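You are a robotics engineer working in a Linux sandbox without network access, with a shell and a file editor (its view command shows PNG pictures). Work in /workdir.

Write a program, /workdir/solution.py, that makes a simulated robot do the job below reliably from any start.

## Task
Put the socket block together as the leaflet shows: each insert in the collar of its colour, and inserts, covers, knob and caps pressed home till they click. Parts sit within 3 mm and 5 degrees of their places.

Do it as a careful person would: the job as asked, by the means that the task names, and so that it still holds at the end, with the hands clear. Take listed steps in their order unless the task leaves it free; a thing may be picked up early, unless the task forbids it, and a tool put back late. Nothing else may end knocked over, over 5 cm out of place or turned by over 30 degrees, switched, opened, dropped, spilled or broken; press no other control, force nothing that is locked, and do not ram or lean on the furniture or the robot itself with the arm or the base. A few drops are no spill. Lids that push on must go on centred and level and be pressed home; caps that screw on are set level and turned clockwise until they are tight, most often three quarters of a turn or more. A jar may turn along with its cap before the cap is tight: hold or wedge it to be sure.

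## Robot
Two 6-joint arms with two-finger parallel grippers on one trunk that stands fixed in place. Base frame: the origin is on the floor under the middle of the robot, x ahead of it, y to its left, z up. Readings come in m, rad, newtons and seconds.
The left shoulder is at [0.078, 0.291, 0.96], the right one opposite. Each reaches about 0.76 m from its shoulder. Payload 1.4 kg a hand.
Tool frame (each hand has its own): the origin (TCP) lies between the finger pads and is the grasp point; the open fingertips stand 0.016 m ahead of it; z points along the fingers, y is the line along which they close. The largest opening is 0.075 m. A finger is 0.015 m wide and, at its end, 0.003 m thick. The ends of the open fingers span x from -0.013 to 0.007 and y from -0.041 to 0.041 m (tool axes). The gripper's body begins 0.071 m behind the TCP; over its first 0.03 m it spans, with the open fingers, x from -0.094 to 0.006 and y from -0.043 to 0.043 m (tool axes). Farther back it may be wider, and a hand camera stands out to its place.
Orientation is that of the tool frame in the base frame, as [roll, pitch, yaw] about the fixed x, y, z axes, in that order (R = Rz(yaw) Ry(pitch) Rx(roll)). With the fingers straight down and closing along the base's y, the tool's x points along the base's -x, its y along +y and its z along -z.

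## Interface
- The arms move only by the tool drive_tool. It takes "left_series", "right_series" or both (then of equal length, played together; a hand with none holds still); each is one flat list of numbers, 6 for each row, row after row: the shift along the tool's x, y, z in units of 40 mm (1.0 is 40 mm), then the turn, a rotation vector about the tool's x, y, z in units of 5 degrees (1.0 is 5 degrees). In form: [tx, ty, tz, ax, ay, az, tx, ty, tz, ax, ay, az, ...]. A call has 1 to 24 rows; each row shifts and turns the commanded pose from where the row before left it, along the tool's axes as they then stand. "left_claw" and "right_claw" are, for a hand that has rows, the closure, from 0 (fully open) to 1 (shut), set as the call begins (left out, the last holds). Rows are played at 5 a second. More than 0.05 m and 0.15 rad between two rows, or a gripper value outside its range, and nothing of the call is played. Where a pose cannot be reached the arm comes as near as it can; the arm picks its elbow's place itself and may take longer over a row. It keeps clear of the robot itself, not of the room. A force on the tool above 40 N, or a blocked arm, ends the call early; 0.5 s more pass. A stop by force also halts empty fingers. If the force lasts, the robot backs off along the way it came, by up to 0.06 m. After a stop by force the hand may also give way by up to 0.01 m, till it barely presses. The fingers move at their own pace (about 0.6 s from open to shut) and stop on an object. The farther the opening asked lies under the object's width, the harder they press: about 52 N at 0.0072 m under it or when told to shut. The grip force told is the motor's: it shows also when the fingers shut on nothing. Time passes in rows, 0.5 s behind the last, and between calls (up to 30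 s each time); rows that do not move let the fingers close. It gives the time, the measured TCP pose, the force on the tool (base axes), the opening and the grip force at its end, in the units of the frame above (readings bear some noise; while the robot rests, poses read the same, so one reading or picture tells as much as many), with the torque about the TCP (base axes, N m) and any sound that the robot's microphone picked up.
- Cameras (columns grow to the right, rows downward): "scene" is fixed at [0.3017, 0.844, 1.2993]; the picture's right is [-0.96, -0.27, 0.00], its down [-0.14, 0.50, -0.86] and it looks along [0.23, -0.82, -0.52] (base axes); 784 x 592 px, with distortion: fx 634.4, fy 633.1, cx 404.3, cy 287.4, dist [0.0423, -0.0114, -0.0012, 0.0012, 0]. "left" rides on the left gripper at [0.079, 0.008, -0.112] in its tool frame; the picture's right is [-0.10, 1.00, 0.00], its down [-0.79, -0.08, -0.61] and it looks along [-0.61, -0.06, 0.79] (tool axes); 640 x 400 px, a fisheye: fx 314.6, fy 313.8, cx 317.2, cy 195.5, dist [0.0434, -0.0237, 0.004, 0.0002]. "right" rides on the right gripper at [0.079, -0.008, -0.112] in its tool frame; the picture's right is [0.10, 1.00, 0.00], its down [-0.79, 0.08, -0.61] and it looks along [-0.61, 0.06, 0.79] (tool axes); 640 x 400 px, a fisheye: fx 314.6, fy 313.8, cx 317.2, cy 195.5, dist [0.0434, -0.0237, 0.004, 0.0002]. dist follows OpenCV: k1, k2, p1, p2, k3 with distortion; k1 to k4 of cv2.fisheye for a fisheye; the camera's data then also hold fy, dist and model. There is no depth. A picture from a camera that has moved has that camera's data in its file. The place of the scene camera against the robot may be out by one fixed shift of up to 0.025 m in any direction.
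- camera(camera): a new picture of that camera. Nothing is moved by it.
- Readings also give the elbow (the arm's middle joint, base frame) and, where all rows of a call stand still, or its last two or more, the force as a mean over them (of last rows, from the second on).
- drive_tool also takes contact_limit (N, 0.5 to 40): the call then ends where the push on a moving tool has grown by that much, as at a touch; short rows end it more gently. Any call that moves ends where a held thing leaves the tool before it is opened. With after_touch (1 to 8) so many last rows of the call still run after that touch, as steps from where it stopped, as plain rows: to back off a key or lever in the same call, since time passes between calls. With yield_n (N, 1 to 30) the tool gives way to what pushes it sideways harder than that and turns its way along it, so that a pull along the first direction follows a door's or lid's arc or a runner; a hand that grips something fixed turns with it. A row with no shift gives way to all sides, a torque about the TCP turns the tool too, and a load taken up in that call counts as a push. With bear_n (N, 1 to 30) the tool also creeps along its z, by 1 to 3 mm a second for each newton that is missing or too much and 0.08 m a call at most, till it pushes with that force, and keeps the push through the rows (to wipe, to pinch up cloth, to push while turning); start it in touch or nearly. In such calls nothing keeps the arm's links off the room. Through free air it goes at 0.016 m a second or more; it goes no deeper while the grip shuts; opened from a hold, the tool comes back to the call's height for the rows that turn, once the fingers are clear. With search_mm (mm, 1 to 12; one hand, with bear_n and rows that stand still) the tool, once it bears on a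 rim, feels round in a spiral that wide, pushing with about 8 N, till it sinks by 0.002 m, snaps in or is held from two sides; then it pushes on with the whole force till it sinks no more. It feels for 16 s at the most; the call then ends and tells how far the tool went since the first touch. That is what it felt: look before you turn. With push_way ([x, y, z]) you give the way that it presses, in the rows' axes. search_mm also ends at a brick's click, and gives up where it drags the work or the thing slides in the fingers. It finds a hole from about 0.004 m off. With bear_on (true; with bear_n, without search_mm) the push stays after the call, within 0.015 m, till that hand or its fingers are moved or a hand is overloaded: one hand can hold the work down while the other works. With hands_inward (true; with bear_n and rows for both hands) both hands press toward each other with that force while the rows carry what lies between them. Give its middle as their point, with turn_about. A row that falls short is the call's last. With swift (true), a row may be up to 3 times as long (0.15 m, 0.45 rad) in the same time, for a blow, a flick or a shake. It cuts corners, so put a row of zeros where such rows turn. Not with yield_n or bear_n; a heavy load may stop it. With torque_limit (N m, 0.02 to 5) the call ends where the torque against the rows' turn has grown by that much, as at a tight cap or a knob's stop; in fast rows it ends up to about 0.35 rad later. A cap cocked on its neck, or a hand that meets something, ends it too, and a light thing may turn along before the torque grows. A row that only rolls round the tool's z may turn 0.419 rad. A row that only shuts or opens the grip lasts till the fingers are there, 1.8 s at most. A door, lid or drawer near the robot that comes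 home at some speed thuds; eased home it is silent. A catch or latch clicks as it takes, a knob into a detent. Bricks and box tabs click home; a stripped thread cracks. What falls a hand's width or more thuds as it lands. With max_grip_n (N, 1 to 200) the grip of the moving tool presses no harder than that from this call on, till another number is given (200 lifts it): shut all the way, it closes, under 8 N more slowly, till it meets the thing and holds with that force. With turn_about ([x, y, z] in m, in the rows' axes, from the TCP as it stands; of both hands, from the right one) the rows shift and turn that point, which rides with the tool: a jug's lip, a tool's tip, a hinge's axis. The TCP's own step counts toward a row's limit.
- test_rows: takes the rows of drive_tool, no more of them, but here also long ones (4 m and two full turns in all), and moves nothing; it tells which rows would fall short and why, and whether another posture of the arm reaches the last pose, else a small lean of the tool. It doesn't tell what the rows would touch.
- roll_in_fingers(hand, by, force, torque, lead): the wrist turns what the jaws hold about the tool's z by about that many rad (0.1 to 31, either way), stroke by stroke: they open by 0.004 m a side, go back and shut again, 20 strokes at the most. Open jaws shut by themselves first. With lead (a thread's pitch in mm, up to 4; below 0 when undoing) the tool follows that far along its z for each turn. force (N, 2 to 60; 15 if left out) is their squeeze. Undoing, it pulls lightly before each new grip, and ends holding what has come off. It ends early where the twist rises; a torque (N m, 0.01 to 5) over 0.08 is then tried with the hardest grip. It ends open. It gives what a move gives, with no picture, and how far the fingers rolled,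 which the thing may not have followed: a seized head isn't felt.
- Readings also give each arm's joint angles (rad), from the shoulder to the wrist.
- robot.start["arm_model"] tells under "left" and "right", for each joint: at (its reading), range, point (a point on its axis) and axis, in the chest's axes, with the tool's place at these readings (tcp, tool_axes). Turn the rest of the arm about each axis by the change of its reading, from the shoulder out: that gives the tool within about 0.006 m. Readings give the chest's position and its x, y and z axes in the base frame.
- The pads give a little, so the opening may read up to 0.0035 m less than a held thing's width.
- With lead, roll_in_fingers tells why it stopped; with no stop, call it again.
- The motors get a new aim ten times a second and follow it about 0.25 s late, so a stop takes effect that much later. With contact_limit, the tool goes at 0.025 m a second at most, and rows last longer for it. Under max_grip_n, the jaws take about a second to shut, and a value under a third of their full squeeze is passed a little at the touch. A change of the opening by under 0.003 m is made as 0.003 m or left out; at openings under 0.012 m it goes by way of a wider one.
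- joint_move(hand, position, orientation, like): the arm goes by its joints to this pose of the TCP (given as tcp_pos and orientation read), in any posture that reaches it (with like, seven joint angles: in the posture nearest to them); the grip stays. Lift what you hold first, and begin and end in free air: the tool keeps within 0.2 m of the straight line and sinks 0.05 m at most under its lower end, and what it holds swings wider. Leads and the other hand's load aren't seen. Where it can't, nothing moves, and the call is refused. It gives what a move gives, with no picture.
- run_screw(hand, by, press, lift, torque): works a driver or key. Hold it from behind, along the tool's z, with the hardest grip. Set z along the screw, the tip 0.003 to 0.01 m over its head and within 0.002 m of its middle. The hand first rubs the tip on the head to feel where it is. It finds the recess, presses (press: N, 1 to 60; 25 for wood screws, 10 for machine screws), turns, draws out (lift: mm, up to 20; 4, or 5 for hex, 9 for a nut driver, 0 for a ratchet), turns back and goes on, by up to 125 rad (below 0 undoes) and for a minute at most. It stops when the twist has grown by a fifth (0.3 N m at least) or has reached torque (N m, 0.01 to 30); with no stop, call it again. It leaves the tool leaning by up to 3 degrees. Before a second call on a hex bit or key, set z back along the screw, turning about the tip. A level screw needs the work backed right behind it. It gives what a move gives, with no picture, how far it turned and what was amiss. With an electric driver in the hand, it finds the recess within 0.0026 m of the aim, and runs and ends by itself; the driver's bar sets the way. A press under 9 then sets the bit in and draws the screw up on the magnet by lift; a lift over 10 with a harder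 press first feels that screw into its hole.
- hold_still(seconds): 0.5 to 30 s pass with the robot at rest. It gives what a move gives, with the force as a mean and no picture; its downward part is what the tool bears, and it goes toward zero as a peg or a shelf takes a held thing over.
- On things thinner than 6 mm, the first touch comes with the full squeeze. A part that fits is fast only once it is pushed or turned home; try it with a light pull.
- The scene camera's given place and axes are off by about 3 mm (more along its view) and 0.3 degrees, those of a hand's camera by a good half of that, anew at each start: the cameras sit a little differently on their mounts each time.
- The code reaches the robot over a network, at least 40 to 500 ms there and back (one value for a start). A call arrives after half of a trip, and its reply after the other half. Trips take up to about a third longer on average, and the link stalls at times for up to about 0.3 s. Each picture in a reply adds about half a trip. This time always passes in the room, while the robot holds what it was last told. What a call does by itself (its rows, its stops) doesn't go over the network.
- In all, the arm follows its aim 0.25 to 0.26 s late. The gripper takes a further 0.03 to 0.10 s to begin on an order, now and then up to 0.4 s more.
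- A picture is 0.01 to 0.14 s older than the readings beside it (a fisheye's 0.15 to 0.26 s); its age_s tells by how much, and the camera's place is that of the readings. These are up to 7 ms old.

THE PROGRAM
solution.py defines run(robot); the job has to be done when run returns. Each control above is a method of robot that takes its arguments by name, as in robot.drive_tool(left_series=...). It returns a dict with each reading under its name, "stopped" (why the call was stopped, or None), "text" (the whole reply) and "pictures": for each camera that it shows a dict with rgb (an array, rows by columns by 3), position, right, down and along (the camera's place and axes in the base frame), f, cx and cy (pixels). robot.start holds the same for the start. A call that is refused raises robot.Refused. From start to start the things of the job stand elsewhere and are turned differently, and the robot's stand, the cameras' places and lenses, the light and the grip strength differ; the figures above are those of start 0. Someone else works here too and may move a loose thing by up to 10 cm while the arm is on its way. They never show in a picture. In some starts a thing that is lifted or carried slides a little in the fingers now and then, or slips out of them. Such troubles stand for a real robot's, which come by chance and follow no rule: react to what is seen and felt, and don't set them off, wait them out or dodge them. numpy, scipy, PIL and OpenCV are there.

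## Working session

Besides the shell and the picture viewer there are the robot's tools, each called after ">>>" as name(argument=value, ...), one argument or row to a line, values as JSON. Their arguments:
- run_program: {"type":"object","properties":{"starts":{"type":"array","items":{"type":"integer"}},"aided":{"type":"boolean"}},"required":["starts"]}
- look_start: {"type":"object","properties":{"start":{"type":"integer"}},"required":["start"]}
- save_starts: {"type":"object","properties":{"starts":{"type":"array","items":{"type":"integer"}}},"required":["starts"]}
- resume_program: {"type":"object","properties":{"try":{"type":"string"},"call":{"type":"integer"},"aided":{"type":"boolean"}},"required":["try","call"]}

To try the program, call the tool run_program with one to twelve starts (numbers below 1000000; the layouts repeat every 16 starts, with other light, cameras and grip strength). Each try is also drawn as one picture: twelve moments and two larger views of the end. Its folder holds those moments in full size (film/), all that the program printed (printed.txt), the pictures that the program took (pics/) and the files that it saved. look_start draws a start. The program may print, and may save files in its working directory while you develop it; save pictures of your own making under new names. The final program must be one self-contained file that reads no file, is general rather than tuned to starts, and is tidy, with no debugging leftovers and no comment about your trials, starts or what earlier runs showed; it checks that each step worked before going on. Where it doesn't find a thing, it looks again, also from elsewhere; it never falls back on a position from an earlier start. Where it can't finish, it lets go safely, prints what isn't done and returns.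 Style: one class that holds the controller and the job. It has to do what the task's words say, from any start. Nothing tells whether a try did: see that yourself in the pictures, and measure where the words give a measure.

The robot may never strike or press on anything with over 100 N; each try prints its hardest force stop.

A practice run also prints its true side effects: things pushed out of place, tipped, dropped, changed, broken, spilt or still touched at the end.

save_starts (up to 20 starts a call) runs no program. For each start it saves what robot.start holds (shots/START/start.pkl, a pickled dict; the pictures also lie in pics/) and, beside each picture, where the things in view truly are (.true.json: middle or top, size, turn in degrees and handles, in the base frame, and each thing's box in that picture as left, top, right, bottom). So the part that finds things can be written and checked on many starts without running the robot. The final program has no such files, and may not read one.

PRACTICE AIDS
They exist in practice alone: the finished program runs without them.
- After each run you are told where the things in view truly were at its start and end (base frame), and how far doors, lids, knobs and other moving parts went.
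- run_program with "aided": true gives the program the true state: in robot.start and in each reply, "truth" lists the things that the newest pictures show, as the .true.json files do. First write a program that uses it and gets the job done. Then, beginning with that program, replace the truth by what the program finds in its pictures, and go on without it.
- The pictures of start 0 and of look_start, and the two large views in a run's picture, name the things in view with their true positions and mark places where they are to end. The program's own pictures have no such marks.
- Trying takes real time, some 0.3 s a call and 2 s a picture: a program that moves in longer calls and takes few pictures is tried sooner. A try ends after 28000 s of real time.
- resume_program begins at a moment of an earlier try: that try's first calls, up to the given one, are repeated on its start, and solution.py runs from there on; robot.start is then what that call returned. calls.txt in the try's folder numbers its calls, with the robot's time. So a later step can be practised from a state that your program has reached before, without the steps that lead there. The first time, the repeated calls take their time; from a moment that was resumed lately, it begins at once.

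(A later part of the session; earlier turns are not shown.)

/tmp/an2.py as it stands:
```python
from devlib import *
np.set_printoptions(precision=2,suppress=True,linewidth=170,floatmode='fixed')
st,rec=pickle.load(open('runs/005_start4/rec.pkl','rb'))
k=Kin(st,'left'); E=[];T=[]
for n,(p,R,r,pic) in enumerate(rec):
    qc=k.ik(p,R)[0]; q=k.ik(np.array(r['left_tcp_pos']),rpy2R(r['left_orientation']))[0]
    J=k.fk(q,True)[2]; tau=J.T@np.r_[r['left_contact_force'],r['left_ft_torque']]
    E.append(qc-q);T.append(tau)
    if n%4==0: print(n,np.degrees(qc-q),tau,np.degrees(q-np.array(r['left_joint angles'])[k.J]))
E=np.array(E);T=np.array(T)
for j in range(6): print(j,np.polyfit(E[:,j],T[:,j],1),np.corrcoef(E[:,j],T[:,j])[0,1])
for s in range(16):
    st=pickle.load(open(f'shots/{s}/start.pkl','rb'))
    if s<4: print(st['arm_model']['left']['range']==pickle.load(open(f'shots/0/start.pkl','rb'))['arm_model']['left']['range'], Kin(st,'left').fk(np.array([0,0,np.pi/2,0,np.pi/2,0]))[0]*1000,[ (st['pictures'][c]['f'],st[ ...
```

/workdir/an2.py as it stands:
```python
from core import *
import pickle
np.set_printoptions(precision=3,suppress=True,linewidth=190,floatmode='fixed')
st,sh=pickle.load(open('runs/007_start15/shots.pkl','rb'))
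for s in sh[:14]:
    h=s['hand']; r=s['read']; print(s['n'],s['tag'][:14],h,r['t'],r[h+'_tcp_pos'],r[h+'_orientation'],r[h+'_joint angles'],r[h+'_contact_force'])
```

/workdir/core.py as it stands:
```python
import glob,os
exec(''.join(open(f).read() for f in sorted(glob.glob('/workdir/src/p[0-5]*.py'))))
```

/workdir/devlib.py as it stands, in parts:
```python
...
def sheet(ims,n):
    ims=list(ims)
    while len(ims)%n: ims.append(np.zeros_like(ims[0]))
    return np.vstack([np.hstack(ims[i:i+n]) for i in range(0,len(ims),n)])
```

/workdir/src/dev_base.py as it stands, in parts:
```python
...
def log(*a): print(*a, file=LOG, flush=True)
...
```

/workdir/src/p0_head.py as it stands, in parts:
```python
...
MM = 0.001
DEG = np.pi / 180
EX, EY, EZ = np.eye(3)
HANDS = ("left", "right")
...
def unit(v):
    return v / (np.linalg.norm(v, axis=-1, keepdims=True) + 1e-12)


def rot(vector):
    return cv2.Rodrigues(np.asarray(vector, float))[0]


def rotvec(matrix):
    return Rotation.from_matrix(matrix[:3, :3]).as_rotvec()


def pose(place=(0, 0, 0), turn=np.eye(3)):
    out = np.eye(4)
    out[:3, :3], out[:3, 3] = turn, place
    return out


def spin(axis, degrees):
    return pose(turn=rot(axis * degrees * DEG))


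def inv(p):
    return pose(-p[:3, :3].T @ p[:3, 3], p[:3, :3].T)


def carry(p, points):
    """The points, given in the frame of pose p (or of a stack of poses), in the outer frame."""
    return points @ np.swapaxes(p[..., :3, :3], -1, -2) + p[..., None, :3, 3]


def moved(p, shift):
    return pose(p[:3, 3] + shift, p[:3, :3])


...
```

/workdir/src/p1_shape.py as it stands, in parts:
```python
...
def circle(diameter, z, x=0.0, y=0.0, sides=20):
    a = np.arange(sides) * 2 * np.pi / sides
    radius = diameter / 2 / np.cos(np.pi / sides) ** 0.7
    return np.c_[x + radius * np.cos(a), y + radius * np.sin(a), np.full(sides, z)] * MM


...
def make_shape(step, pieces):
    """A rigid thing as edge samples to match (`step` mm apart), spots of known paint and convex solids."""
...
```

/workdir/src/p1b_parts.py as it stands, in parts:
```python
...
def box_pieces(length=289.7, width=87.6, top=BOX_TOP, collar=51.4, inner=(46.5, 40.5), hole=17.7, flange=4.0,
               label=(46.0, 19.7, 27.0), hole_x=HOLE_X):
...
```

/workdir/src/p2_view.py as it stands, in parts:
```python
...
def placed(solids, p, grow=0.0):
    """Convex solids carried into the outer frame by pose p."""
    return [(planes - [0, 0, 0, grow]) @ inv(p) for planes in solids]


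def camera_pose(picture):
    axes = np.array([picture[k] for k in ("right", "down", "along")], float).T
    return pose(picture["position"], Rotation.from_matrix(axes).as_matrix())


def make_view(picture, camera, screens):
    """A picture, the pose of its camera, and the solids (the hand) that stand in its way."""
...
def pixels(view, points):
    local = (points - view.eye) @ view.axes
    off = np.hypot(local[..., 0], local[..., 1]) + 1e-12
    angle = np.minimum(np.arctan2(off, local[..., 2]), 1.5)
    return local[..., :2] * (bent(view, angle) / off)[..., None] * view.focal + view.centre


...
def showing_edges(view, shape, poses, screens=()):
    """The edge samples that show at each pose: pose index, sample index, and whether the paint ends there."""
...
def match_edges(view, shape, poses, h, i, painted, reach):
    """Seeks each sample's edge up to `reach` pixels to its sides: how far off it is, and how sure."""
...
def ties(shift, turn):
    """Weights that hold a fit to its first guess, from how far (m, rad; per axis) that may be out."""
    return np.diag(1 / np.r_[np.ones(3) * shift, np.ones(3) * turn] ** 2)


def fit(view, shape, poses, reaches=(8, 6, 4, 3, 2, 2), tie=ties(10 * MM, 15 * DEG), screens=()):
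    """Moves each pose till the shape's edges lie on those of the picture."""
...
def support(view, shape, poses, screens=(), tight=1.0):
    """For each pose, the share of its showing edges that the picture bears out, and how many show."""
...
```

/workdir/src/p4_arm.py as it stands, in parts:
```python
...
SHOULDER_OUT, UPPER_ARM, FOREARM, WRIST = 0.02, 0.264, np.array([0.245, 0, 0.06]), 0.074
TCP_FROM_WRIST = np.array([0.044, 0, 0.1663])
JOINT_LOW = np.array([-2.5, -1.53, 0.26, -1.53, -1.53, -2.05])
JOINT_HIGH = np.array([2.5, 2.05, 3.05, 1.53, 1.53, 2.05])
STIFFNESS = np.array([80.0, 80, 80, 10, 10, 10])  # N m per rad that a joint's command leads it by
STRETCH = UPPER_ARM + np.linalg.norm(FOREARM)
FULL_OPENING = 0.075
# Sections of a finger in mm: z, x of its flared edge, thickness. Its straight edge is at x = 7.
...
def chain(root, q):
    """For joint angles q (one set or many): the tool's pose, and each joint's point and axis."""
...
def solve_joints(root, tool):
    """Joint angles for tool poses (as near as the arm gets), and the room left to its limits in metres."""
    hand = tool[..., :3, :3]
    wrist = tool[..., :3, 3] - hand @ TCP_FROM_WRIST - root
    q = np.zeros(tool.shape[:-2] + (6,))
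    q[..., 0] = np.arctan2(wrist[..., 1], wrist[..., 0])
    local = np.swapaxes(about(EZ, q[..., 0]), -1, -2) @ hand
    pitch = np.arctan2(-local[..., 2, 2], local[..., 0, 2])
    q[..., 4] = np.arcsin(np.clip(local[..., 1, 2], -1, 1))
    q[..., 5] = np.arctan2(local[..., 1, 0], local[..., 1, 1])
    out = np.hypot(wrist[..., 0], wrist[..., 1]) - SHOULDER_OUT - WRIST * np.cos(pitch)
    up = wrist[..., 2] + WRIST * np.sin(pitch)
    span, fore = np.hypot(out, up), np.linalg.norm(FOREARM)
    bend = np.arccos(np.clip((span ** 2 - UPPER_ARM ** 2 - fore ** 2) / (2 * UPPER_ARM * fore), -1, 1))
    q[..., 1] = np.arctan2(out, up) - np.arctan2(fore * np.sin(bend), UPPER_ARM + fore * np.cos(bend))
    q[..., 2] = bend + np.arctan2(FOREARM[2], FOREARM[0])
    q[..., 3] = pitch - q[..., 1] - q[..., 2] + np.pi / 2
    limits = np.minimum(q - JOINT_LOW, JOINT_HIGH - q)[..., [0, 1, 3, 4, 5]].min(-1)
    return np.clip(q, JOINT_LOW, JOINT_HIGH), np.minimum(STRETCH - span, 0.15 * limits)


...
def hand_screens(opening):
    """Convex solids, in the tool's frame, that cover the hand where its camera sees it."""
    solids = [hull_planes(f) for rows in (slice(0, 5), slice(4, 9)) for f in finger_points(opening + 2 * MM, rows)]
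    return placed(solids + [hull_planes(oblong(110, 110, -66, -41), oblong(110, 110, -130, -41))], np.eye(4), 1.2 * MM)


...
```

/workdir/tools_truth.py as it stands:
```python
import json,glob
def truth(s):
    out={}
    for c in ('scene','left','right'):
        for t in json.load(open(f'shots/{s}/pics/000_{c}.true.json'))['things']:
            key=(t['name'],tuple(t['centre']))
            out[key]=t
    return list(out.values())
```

View /workdir/v/s.png

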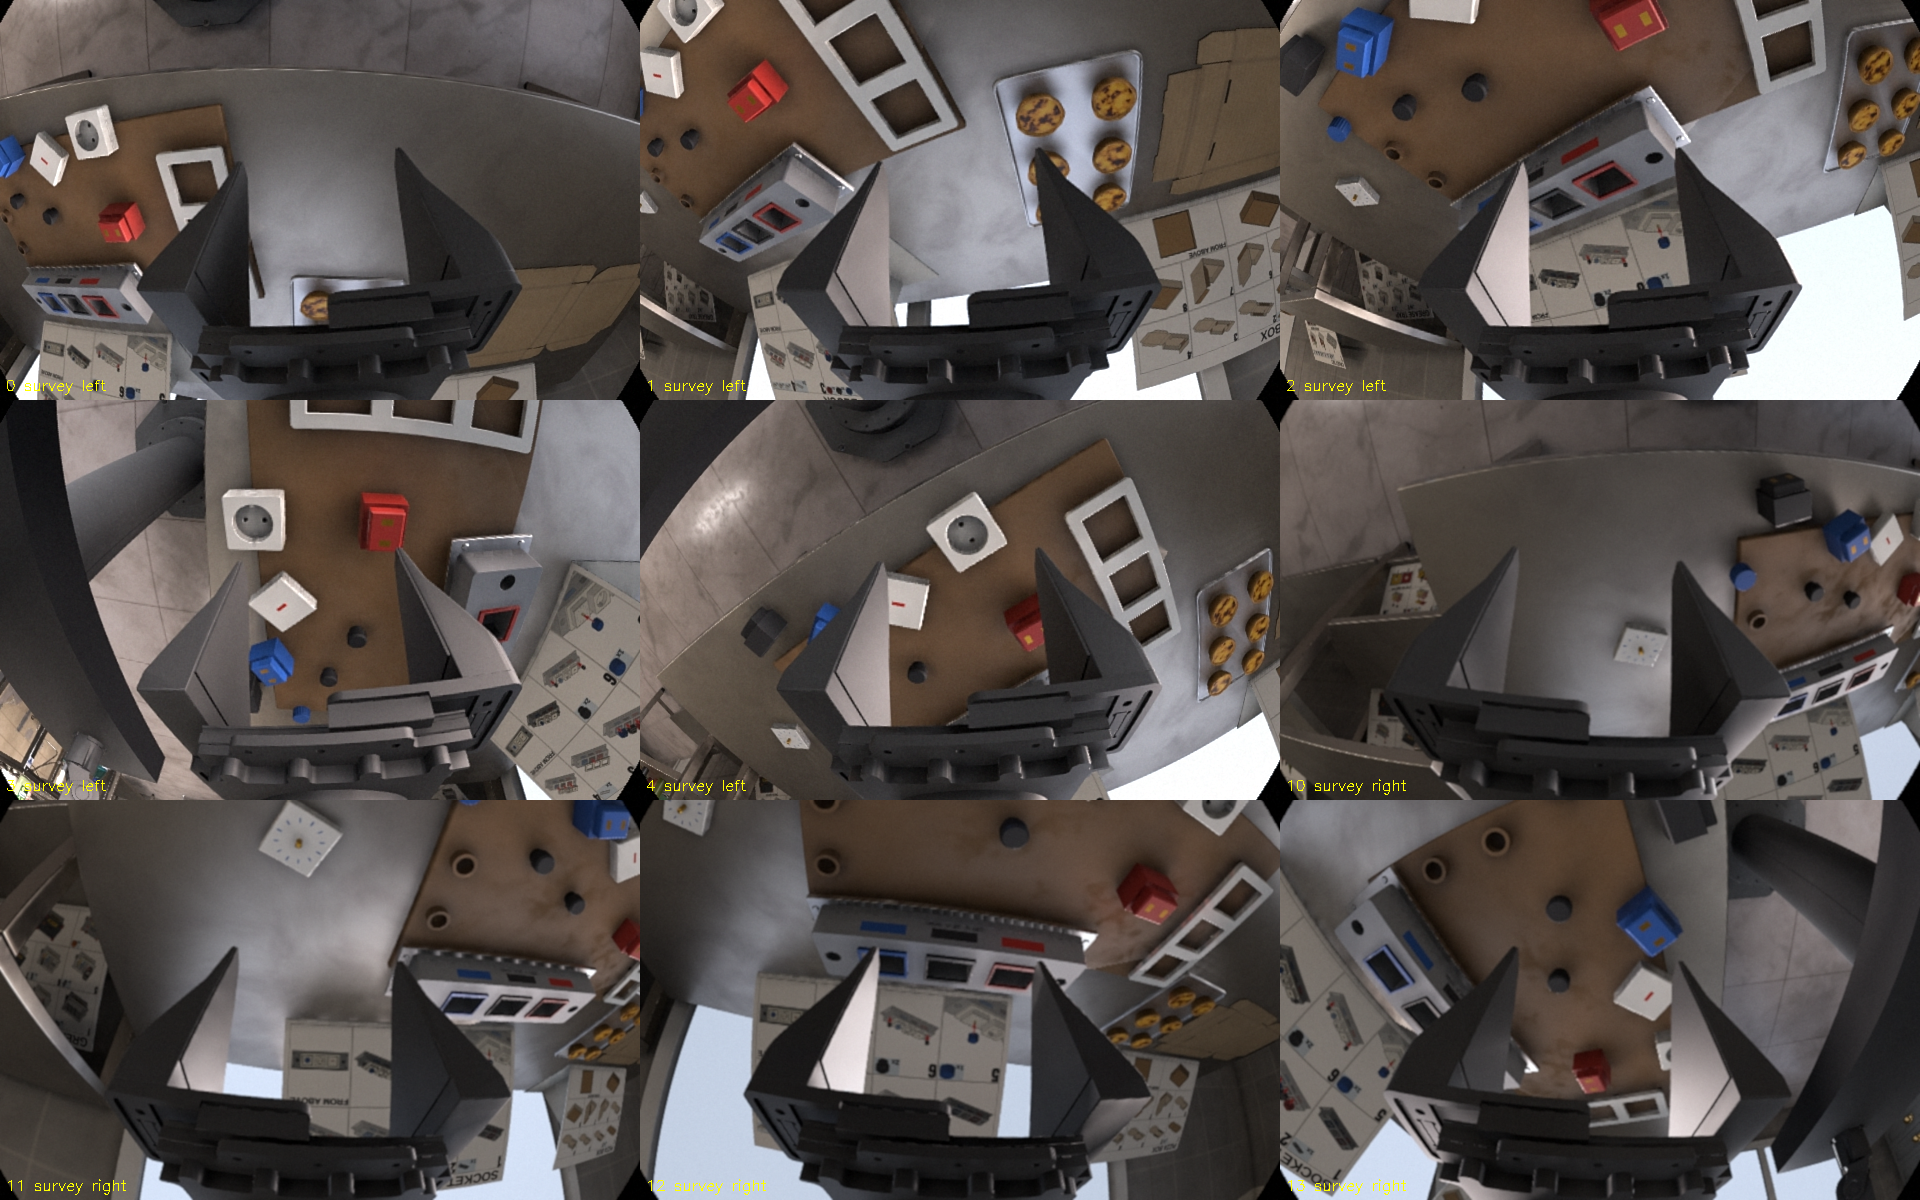

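```bash
cd /workdir && python3 - <<'E'
s=open('src/p4_arm.py').read()
s=s.replace("JOINT_LOW = np.array([-2.5, -1.53, 0.26, -1.53, -1.53, -2.05])","JOINT_LOW = np.array([-2.5, -1.53, 0.6, -1.53, -1.53, -2.05])")
s=s.replace("STRETCH = UPPER_ARM + np.linalg.norm(FOREARM)\n","LEAST_BEND = JOINT_LOW[2] - np.arctan2(FOREARM[2], FOREARM[0])  # a straighter elbow can snap through\nSTRETCH = (UPPER_ARM + np.linalg.norm(FOREARM)) * np.cos(LEAST_BEND / 2)\n")
s=s.replace("(2 * UPPER_ARM * fore), -1, 1))","(2 * UPPER_ARM * fore), -1, np.cos(LEAST_BEND)))")
open('src/p4_arm.py','w').write(s)
E
cat > off.py <<'E'
from core import *
import pickle,sys,time
np.set_printoptions(precision=2,suppress=True,linewidth=200)
def load(run):
    st,sh=pickle.load(open(run+'/shots.pkl','rb'))
    roots={}
    for n in HANDS:
        p=np.array(st['arm_model'][n]['point'])+st['chest position']; roots[n]=np.r_[p[0,:2],p[1,2]]
    out=[]
    for s in sh:
        h=s['hand']; p=dict(s['pic']); p['rgb']=cv2.imdecode(p['rgb'],1); r=s['read']
        T=pose(r[h+'_tcp_pos'],Rotation.from_euler('xyz',r[h+'_orientation']).as_matrix())
        out.append(Record(hand=h,pic=p,tool=T,q=solve_joints(roots[h],T)[0],root=roots[h],cam=camera_pose(p),opening=r[h+'_grip_width'],tag=s['tag'],truth=s['truth'],read=r,n=s['n'],extra=s.get('extra')))
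    return st,out
def view_of(s,off=np.zeros(6)):
    T=chain(s.root,s.q+off)[0]
    return make_view(s.pic,T@inv(s.tool)@s.cam,placed(hand_screens(s.opening),T))
def draw(view,shape,p,im,col=(0,255,0),k=1,screens=()):
    h,i,_=showing_edges(view,shape,p[None],screens)
    for u in pixels(view,carry(p,shape.at[i])): cv2.circle(im,(int((u[0]+.5)*k*4-2),int((u[1]+.5)*k*4-2)),3,col,-1,cv2.LINE_AA,2)
def big(view,k=1): return cv2.resize(view.rgb[:,:,::-1],None,fx=k,fy=k,interpolation=cv2.INTER_CUBIC)
from devlib import sheet
E
cat > t1.py <<'E'
from off import *
st,S=load(sys.argv[1])
BOX=make_shape(5,box_pieces()); 
tb=[t for t in st['truth'] if t['name']=='wall box'][0]; print(tb)
g=pose(tb['centre'],rot(EZ*tb['yaw']*DEG)@rot(-EX*tb.get('tilt',0)*DEG))@pose((0,0,-.0255))
ims=[];obs=[]
rng=np.random.default_rng(0)
for s in S:
    v=view_of(s); t0=time.time()
    P=np.array([pose(v.eye)@pose(turn=rot(rng.normal(0,2.5*DEG,3)))@pose(-v.eye)@g for k in range(30)])
    P=fit(v,BOX,P,(12,8,6,4,3),ties(15*MM,6*DEG)); sc,n=support(v,BOX,P); b=np.argmax(sc*np.sqrt(n)); p=fit(v,BOX,P[b],(3,2,2,2))[0]; sc,n=support(v,BOX,p)
    print(s.hand,s.tag[:12],sc,n,1000*(p[:3,3]-g[:3,3]),np.degrees(rotvec(p@inv(g))),round(time.time()-t0,2))
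    im=big(v); draw(v,BOX,p,im); ims.append(im)
    if sc>0.45 and n>60: obs.append((s,inv(s.tool)@p))
cv2.imwrite('v/s.png',sheet(ims[:12],3))
pickle.dump(obs,open('v/obs.pkl','wb'))
from scipy.optimize import least_squares
def res(x,w=1):
    B=pose(x[12:15],rot(x[15:18])@g[:3,:3]); r=[]
    for s,m in obs:
        o=x[:6] if s.hand=='left' else x[6:12]
        p=chain(s.root,s.q+o)[0]@m
        r+=[np.r_[(p[:3,3]-B[:3,3])/MM,rotvec(p@inv(B))/(0.4*DEG)]]
    return np.r_[np.ravel(r),x[:12]/(1.5*DEG)] if w else np.array(r)
x=least_squares(res,np.r_[np.zeros(12),g[:3,3],0,0,0],loss='soft_l1').x
print(np.degrees(x[:12]),1000*(x[12:15]-g[:3,3]),np.degrees(x[15:])); print(res(x,0)*[1,1,1,.4,.4,.4])
E
python3 t1.py runs/007_start3
```

```text
{'name': 'wall box', 'centre': [0.642, -0.029, 0.777], 'size': [0.32, 0.104, 0.051], 'yaw': -78.0, 'tilt': 6, 'foot_top_z': [0.744, 0.811]}
left survey [0.75] [437.] [27.   17.8  -9.13] [ 2.39 -2.19  2.73] 0.73
left survey [0.74] [494.] [26.28  3.33  4.06] [ 0.95 -2.56  2.81] 0.82
left survey [0.69] [351.5] [14.84 -4.88 11.62] [-0.78 -2.03  3.5 ] 0.64
left survey [0.72] [123.5] [12.98 -2.2   6.15] [ 0.23 -2.51  3.29] 0.43
left survey [0.28] [31.5] [-39.22 -25.49 -22.25] [-2.34  8.27 -2.4 ] 0.35
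left cover frame [0.65] [137.] [9.97 2.96 3.37] [ 1.02 -0.19  2.21] 0.32
left switch inser [0.8] [117.] [ 8.81 -2.52  6.37] [ 0.29 -1.92  3.35] 0.47
left switch cover [0.33] [310.5] [ -9.46   3.18 -14.14] [-2.32 -2.21  1.28] 0.43
left socket cover [0.71] [260.5] [-7.62  8.43  6.26] [-1.04  4.81  3.25] 0.45
left box [0.51] [439.] [19.76 -5.8  10.73] [-1.23 -4.63  2.49] 0.68
right survey [0.63] [359.5] [  7.46  29.01 -33.25] [3.35 2.02 3.92] 0.53
right survey [0.65] [443.] [ -8.78   4.4  -12.13] [1.13 1.9  1.45] 0.57
right survey [0.62] [415.5] [-4.81 -7.68 -6.21] [0.12 1.48 0.65] 0.58
right survey [0.64] [297.5] [ -2.85  -4.38 -10.76] [0.09 1.28 0.85] 0.54
right survey [0.32] [32.] [-25.97 -26.38 -30.21] [-2.5   7.5   0.24] 0.3
right socket inser [0.68] [158.5] [-1.05  3.85 -7.86] [ 2.51 -2.65  1.34] 0.46
right timer insert [0.56] [259.5] [-1.43 -4.77 -9.19] [-0.32  1.09  0.71] 0.42
right timer cover [0.] [0.] [-0.37  9.54 13.38] [ 2.99 -0.15  0.19] 0.11
right timer knob [0.64] [115.] [ -4.92  -0.21 -11.29] [1.25 2.38 0.19] 0.38
right blanking cap [0.6] [259.] [-6.26  0.15 -5.26] [-0.2   1.92  1.54] 0.5
right blanking cap [0.32] [201.5] [ 0.05  3.6  11.61] [ 1.4  -1.62 -2.35] 0.47
right box [0.3] [383.] [-3.14  2.46  3.4 ] [ 2.3  -2.17  0.56] 0.63
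right box [0.69] [399.] [-2.55 -1.59 -4.65] [0.43 1.88 0.56] 0.63
[ 1.36  2.38 -3.61  4.54 -0.15  2.74  0.84  1.04 -0.85 -1.57  0.43  0.37] [ 2.71 12.22 -6.59] [1.35 0.61 1.64]
[[  0.46   0.46  -3.67  -0.38   0.27  -0.27]
 [ -1.95   0.39  -0.49  -0.17   0.02  -0.23]
 [  1.23  -0.02   2.51   0.07   0.12   0.53]
 [ -2.06  -4.94  -2.18   0.24  -0.12   0.23]
 [  2.87  -0.59   1.28  -0.14   0.79  -0.21]
 [ -0.47  -4.31  -0.49   0.33   0.03   0.31]
 [ -5.84   0.72   2.24  -1.47   5.42   1.04]
 [  5.43   3.     0.33   0.01  -1.81  -0.29]
 [ 18.35  22.1  -22.74   1.97  -0.02   2.73]
 [ -0.12   2.77  -4.29   0.21  -0.09   0.39]
 [ -0.54  -2.7    0.83  -0.12  -0.14  -0.35]
 [  1.91  -0.3   -2.9   -0.22  -0.33  -0.31]
 [  2.73  -0.97   1.5    1.5   -4.42   0.09]
 [ -0.24   0.41   0.29  -0.25  -0.37  -0.29]
 [ -0.6   -0.89  -0.42   0.6    0.63  -0.83]
 [ -4.25   2.09   0.87  -0.44   0.14   0.37]
 [ -0.47  -0.52   1.01  -0.06   0.06  -0.24]]
```

View /workdir/v/s.png

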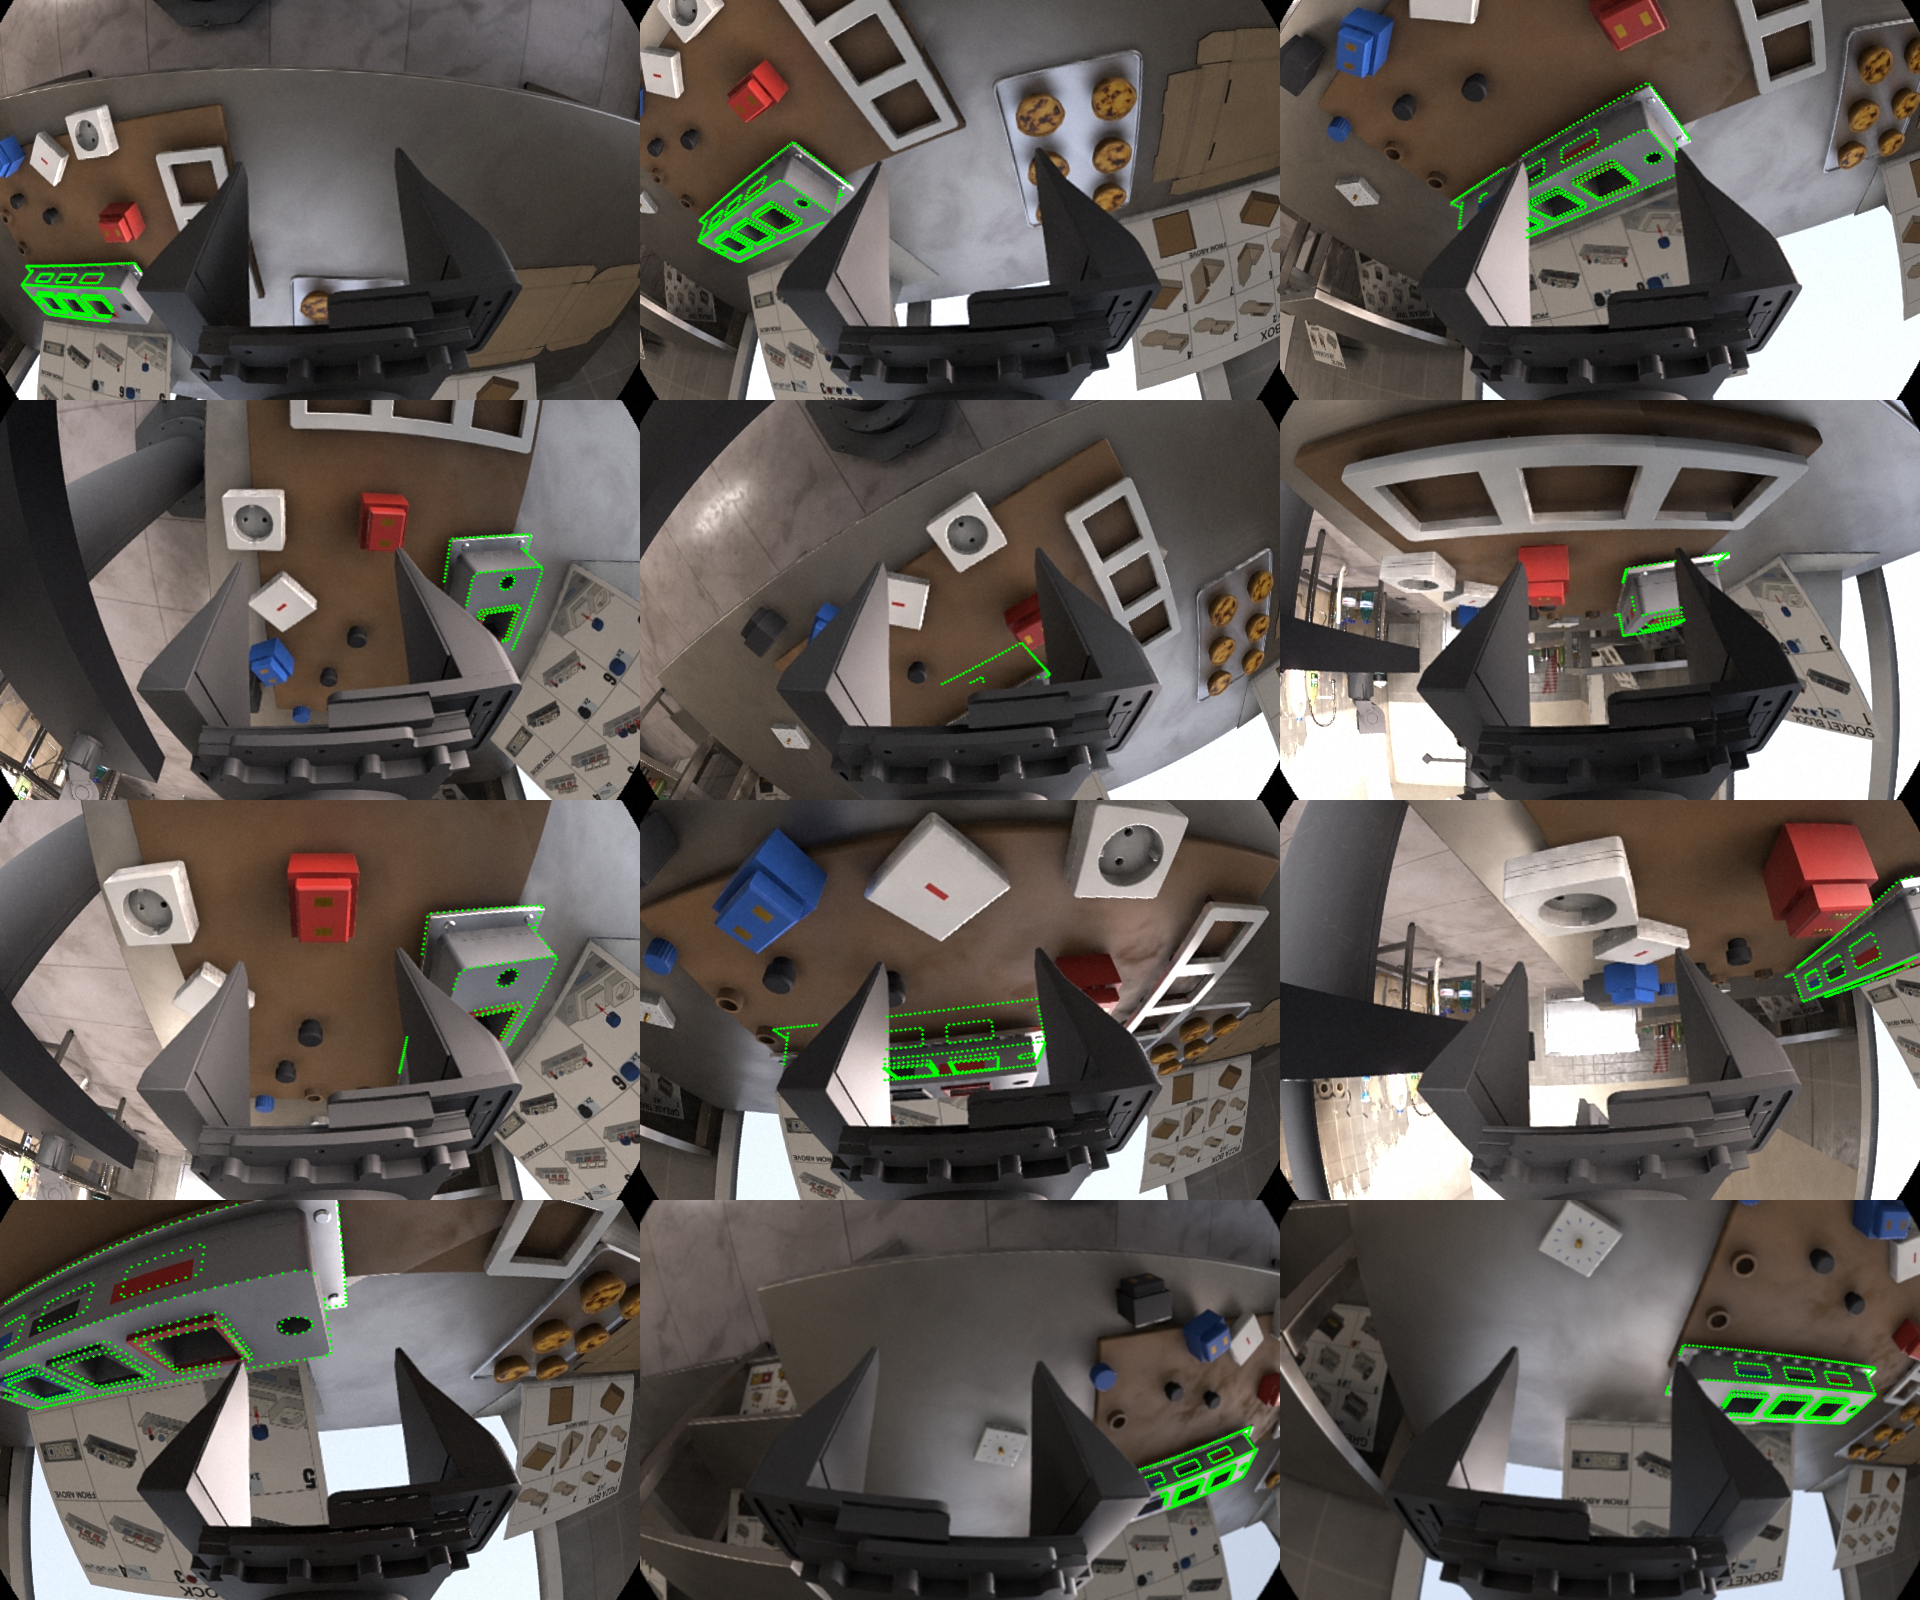

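```bash
cd /workdir && rm -f dims_old.py an2.py an3.py && cat > dims.py <<'E'
from off import *
def calibrate(make,theta,obs,names,step=2.5,reaches=(6,4,4,3,3,2,2,2),prior=2.0):
    """obs: list of (view,pose,screens). make(theta)->pieces"""
    theta=np.array(theta,float); t0=theta.copy(); P=[o[1].copy() for o in obs]; n=len(theta)
    for reach in reaches:
        sh=make_shape(step,make(theta)); D=[]
        for k in range(n):
            d=theta.copy(); d[k]+=0.001; s2=make_shape(step,make(d))
            if len(s2.at)!=len(sh.at): d[k]-=0.002; s2=make_shape(step,make(d)); D.append((sh.at-s2.at)/0.001)
            else: D.append((s2.at-sh.at)/0.001)
        D=np.array(D); A=[];b=[];w=[]
        for k,(o,p) in enumerate(zip(obs,P)):
            v=o[0]; h,i,pa=showing_edges(v,sh,p[None],o[2]); f=match_edges(v,sh,p[None],h,i,pa,reach)
            r=np.zeros((len(i),n+6*len(obs)))
            r[:,:n]=np.einsum('knc,nc->nk',D[:,i]@p[:3,:3].T,f.across)
            r[:,n+6*k:n+6*k+6]=np.c_[f.across*MM,np.cross(f.points-p[:3,3],f.across)*DEG]
            A.append(r*f.scale[:,None]); b.append(f.off); w.append(f.sure*np.minimum(1,f.scale/1500)**2)
        A=np.vstack(A);b=np.concatenate(b);w=np.concatenate(w); x=np.zeros(A.shape[1])
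        tie=np.r_[np.ones(n)/prior**2,np.ones(6*len(obs))/25]
        for wd in (3,1.5,1):
            W=w/(1+((b-A@x)/(wd*.25*reach))**2)**2/(.5*reach)**2
            N=A.T@(A*W[:,None])+np.diag(tie); x=np.linalg.solve(N,A.T@(W*b)-tie*np.r_[theta-t0,np.zeros(6*len(obs))])
        theta+=x[:n]
        for k in range(len(obs)):
            d=x[n+6*k:n+6*k+6]; P[k]=pose(P[k][:3,3]+d[:3]*MM,rot(d[3:]*DEG)@P[k][:3,:3])
    sd=np.sqrt(np.diag(np.linalg.inv(N)))[:n]
    print('  '.join(f'{a}={t:.2f}±{s:.2f}' for a,t,s in zip(names,theta,sd)))
    sh=make_shape(step,make(theta)); print('support',np.array([support(o[0],sh,p,o[2])[0][0] for o,p in zip(obs,P)]))
    return theta,P,sh
def crop(view,shape,p,size=400,screens=(),extra=()):
    u=pixels(view,carry(p,shape.points)); c=(u.min(0)+u.max(0))/2; r=(u.max(0)-u.min(0)).max()*0.62; k=size/(2*r)
    M=np.array([[k,0,size/2-k*c[0]],[0,k,size/2-k*c[1]]]); im=cv2.warpAffine(view.rgb[:,:,::-1],M,(size,size),flags=cv2.INTER_CUBIC)
    for (s,q,col) in [(shape,p,(0,255,0))]+list(extra):
        h,i,_=showing_edges(view,s,q[None],screens)
        for a in pixels(view,carry(q,s.at[i])): cv2.circle(im,tuple(((M@np.r_[a,1])*4).astype(int).tolist()),3,col,-1,cv2.LINE_AA,2)
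    return im
def old4():
    out=[]
    st,L=pickle.load(open('runs/004_start4/log.pkl','rb'))
    for tag,h,r in L:
        p=r['pictures'][h]; c=camera_pose(p)
        side=1 if h=='left' else -1
        right=unit(np.array([-.1*side,1,0])); along=unit(np.array([-.61,-.06*side,.79])); along=unit(along-right*(right@along))
        T=c@inv(pose((.079,.008*side,-.112),np.array([right,np.cross(along,right),along]).T))
        out.append(Record(tag=tag,hand=h,view=make_view(p,c,placed(hand_screens(.075),T)),truth=r.get('truth')))
    return st,out
def seek(v,shape,g,n=40,sd=2.5,turn=3,reaches=(12,8,6,4,3),seed=0,screens=()):
    rng=np.random.default_rng(seed)
    P=np.array([pose(v.eye)@pose(turn=rot(rng.normal(0,sd*DEG,3)))@pose(-v.eye)@g@spin(EZ,rng.normal(0,turn)) for k in range(n)])
    P=fit(v,shape,P,reaches,ties(15*MM,6*DEG),screens); sc,m=support(v,shape,P,screens); b=np.argmax(sc*np.sqrt(m)); p=fit(v,shape,P[b],(3,2,2,2),screens=screens)[0]; sc,m=support(v,shape,p,screens)
    return p,sc[0],m[0]
E
cat > t2.py <<'E'
from dims import *
st,S=load('runs/007_start3'); BOX=make_shape(5,box_pieces(label=(46,14,30)))
def boxguess(st):
    tb=[t for t in st['truth'] if t['name']=='wall box'][0]
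    return pose(tb['centre'],rot(EZ*tb['yaw']*DEG)@rot(-EX*tb.get('tilt',0)*DEG))@pose((0,0,-.0255))
g=boxguess(st); obs=[]
off=dict(left=np.array([1.36,2.38,-3.61,4.54,-0.15,2.74])*DEG,right=np.array([0.84,1.04,-0.85,-1.57,0.43,0.37])*DEG)
for s in S:
    v=view_of(s,off[s.hand]); p,sc,n=seek(v,BOX,moved(g,np.array([2.7,12,-6.6])*MM),sd=1)
    print(s.tag,round(sc,2),n,np.linalg.norm(v.eye-p[:3,3]).round(2))
    if sc>.5 and n>100: obs.append((v,p,()))
import tools_truth
st4,O=old4(); g=boxguess(dict(truth=tools_truth.truth(4)))
for o in O:
    p,sc,n=seek(o.view,BOX,g); print(o.tag,round(sc,2),n,np.linalg.norm(o.view.eye-p[:3,3]).round(2))
    if sc>.5 and n>100: obs.append((o.view,p,()))
names='length width top collar ix iy hole flange lw lh lz hx'.split()
mk=lambda t: box_pieces(t[0],t[1],t[2],t[3],t[4:6],t[6],t[7],t[8:11],t[11])
th,P,sh=calibrate(mk,[289.7,87.6,47,51.4,46.5,40.5,17.7,4,46,14,30,129],obs,names)
o=np.argsort([np.linalg.norm(a[0].eye-p[:3,3]) for a,p in zip(obs,P)])[:4]
ims=[]
for k in o:
    im=big(obs[k][0],2); draw(obs[k][0],make_shape(4,mk(th)),P[k],im,k=2); ims.append(im[:520])
cv2.imwrite('v/s.png',sheet(ims,1)[:1560])
E
python3 t2.py
```

```text
survey 0.76 431.0 0.64
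survey 0.77 488.0 0.52
survey 0.69 344.5 0.4
survey 0.72 123.5 0.45
survey 0.54 7.0 0.5
cover frame 0.66 137.0 0.46
switch insert 0.8 117.0 0.36
switch cover 0.67 91.0 0.38
socket cover 0.71 255.0 0.37
box 0.7 418.0 0.24
survey 0.66 357.5 0.62
survey 0.65 437.0 0.48
survey 0.62 409.5 0.37
survey 0.63 295.0 0.42
survey 0.47 11.5 0.48
socket insert 0.72 152.5 0.4
timer insert 0.56 256.0 0.39
timer cover 0.0 0.0 0.33
timer knob 0.68 108.0 0.41
blanking cap[0.466, -0.111, 0.763] 0.61 255.0 0.24
blanking cap[0.487, -0.03, 0.763] 0.31 209.0 0.21
box 0.28 365.0 0.18
box 0.7 398.0 0.23
leaf 0.0 0.0 0.25
leaf 0.0 0.0 0.18
knob 0.71 93.5 0.3
knob 0.78 263.0 0.35
knob 0.64 7.5 0.37
knob 0.4 28.5 0.37
socins 0.7 124.5 0.46
socins 0.17 17.0 0.46
socins 0.69 293.5 0.45
socins 0.73 78.0 0.4
capdown 0.51 54.5 0.39
capdown 0.85 50.5 0.43
capdown 0.53 241.0 0.37
cap 0.64 62.5 0.34
cap 0.66 170.5 0.33
timcov 0.47 35.0 0.36
timcov 0.6 205.5 0.33
leaf 0.0 0.0 0.14
box 0.73 468.5 0.28
box 0.8 298.0 0.28
box 0.86 310.0 0.28
swicov 0.78 322.5 0.24
swicov 0.67 225.5 0.28
swicov 0.77 55.5 0.28
soccov 0.67 334.5 0.28
soccov 0.64 101.5 0.3
soccov 0.78 233.5 0.28
frame 0.53 68.5 0.39
frame 0.78 414.5 0.35
frame 0.72 124.0 0.28
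swiins 0.0 0.0 0.32
swiins 0.7 118.0 0.38
swiins 0.68 114.0 0.44
length=289.30±0.13  width=87.96±0.09  top=47.17±0.03  collar=51.68±0.06  ix=46.37±0.09  iy=40.70±0.10  hole=18.02±0.12  flange=8.17±0.09  lw=45.74±0.15  lh=11.51±0.08  lz=33.85±0.06  hx=128.99±0.09
support [0.81 0.78 0.8  0.75 0.65 0.82 0.72 0.81 0.72 0.76 0.77 0.71 0.89 0.72 0.77 0.55 0.79 0.86 0.8  0.83 0.51 0.84 0.77 0.84 0.8  0.86 0.9  0.81 0.88 0.85 0.8  0.87 0.79 0.86 0.76]
```

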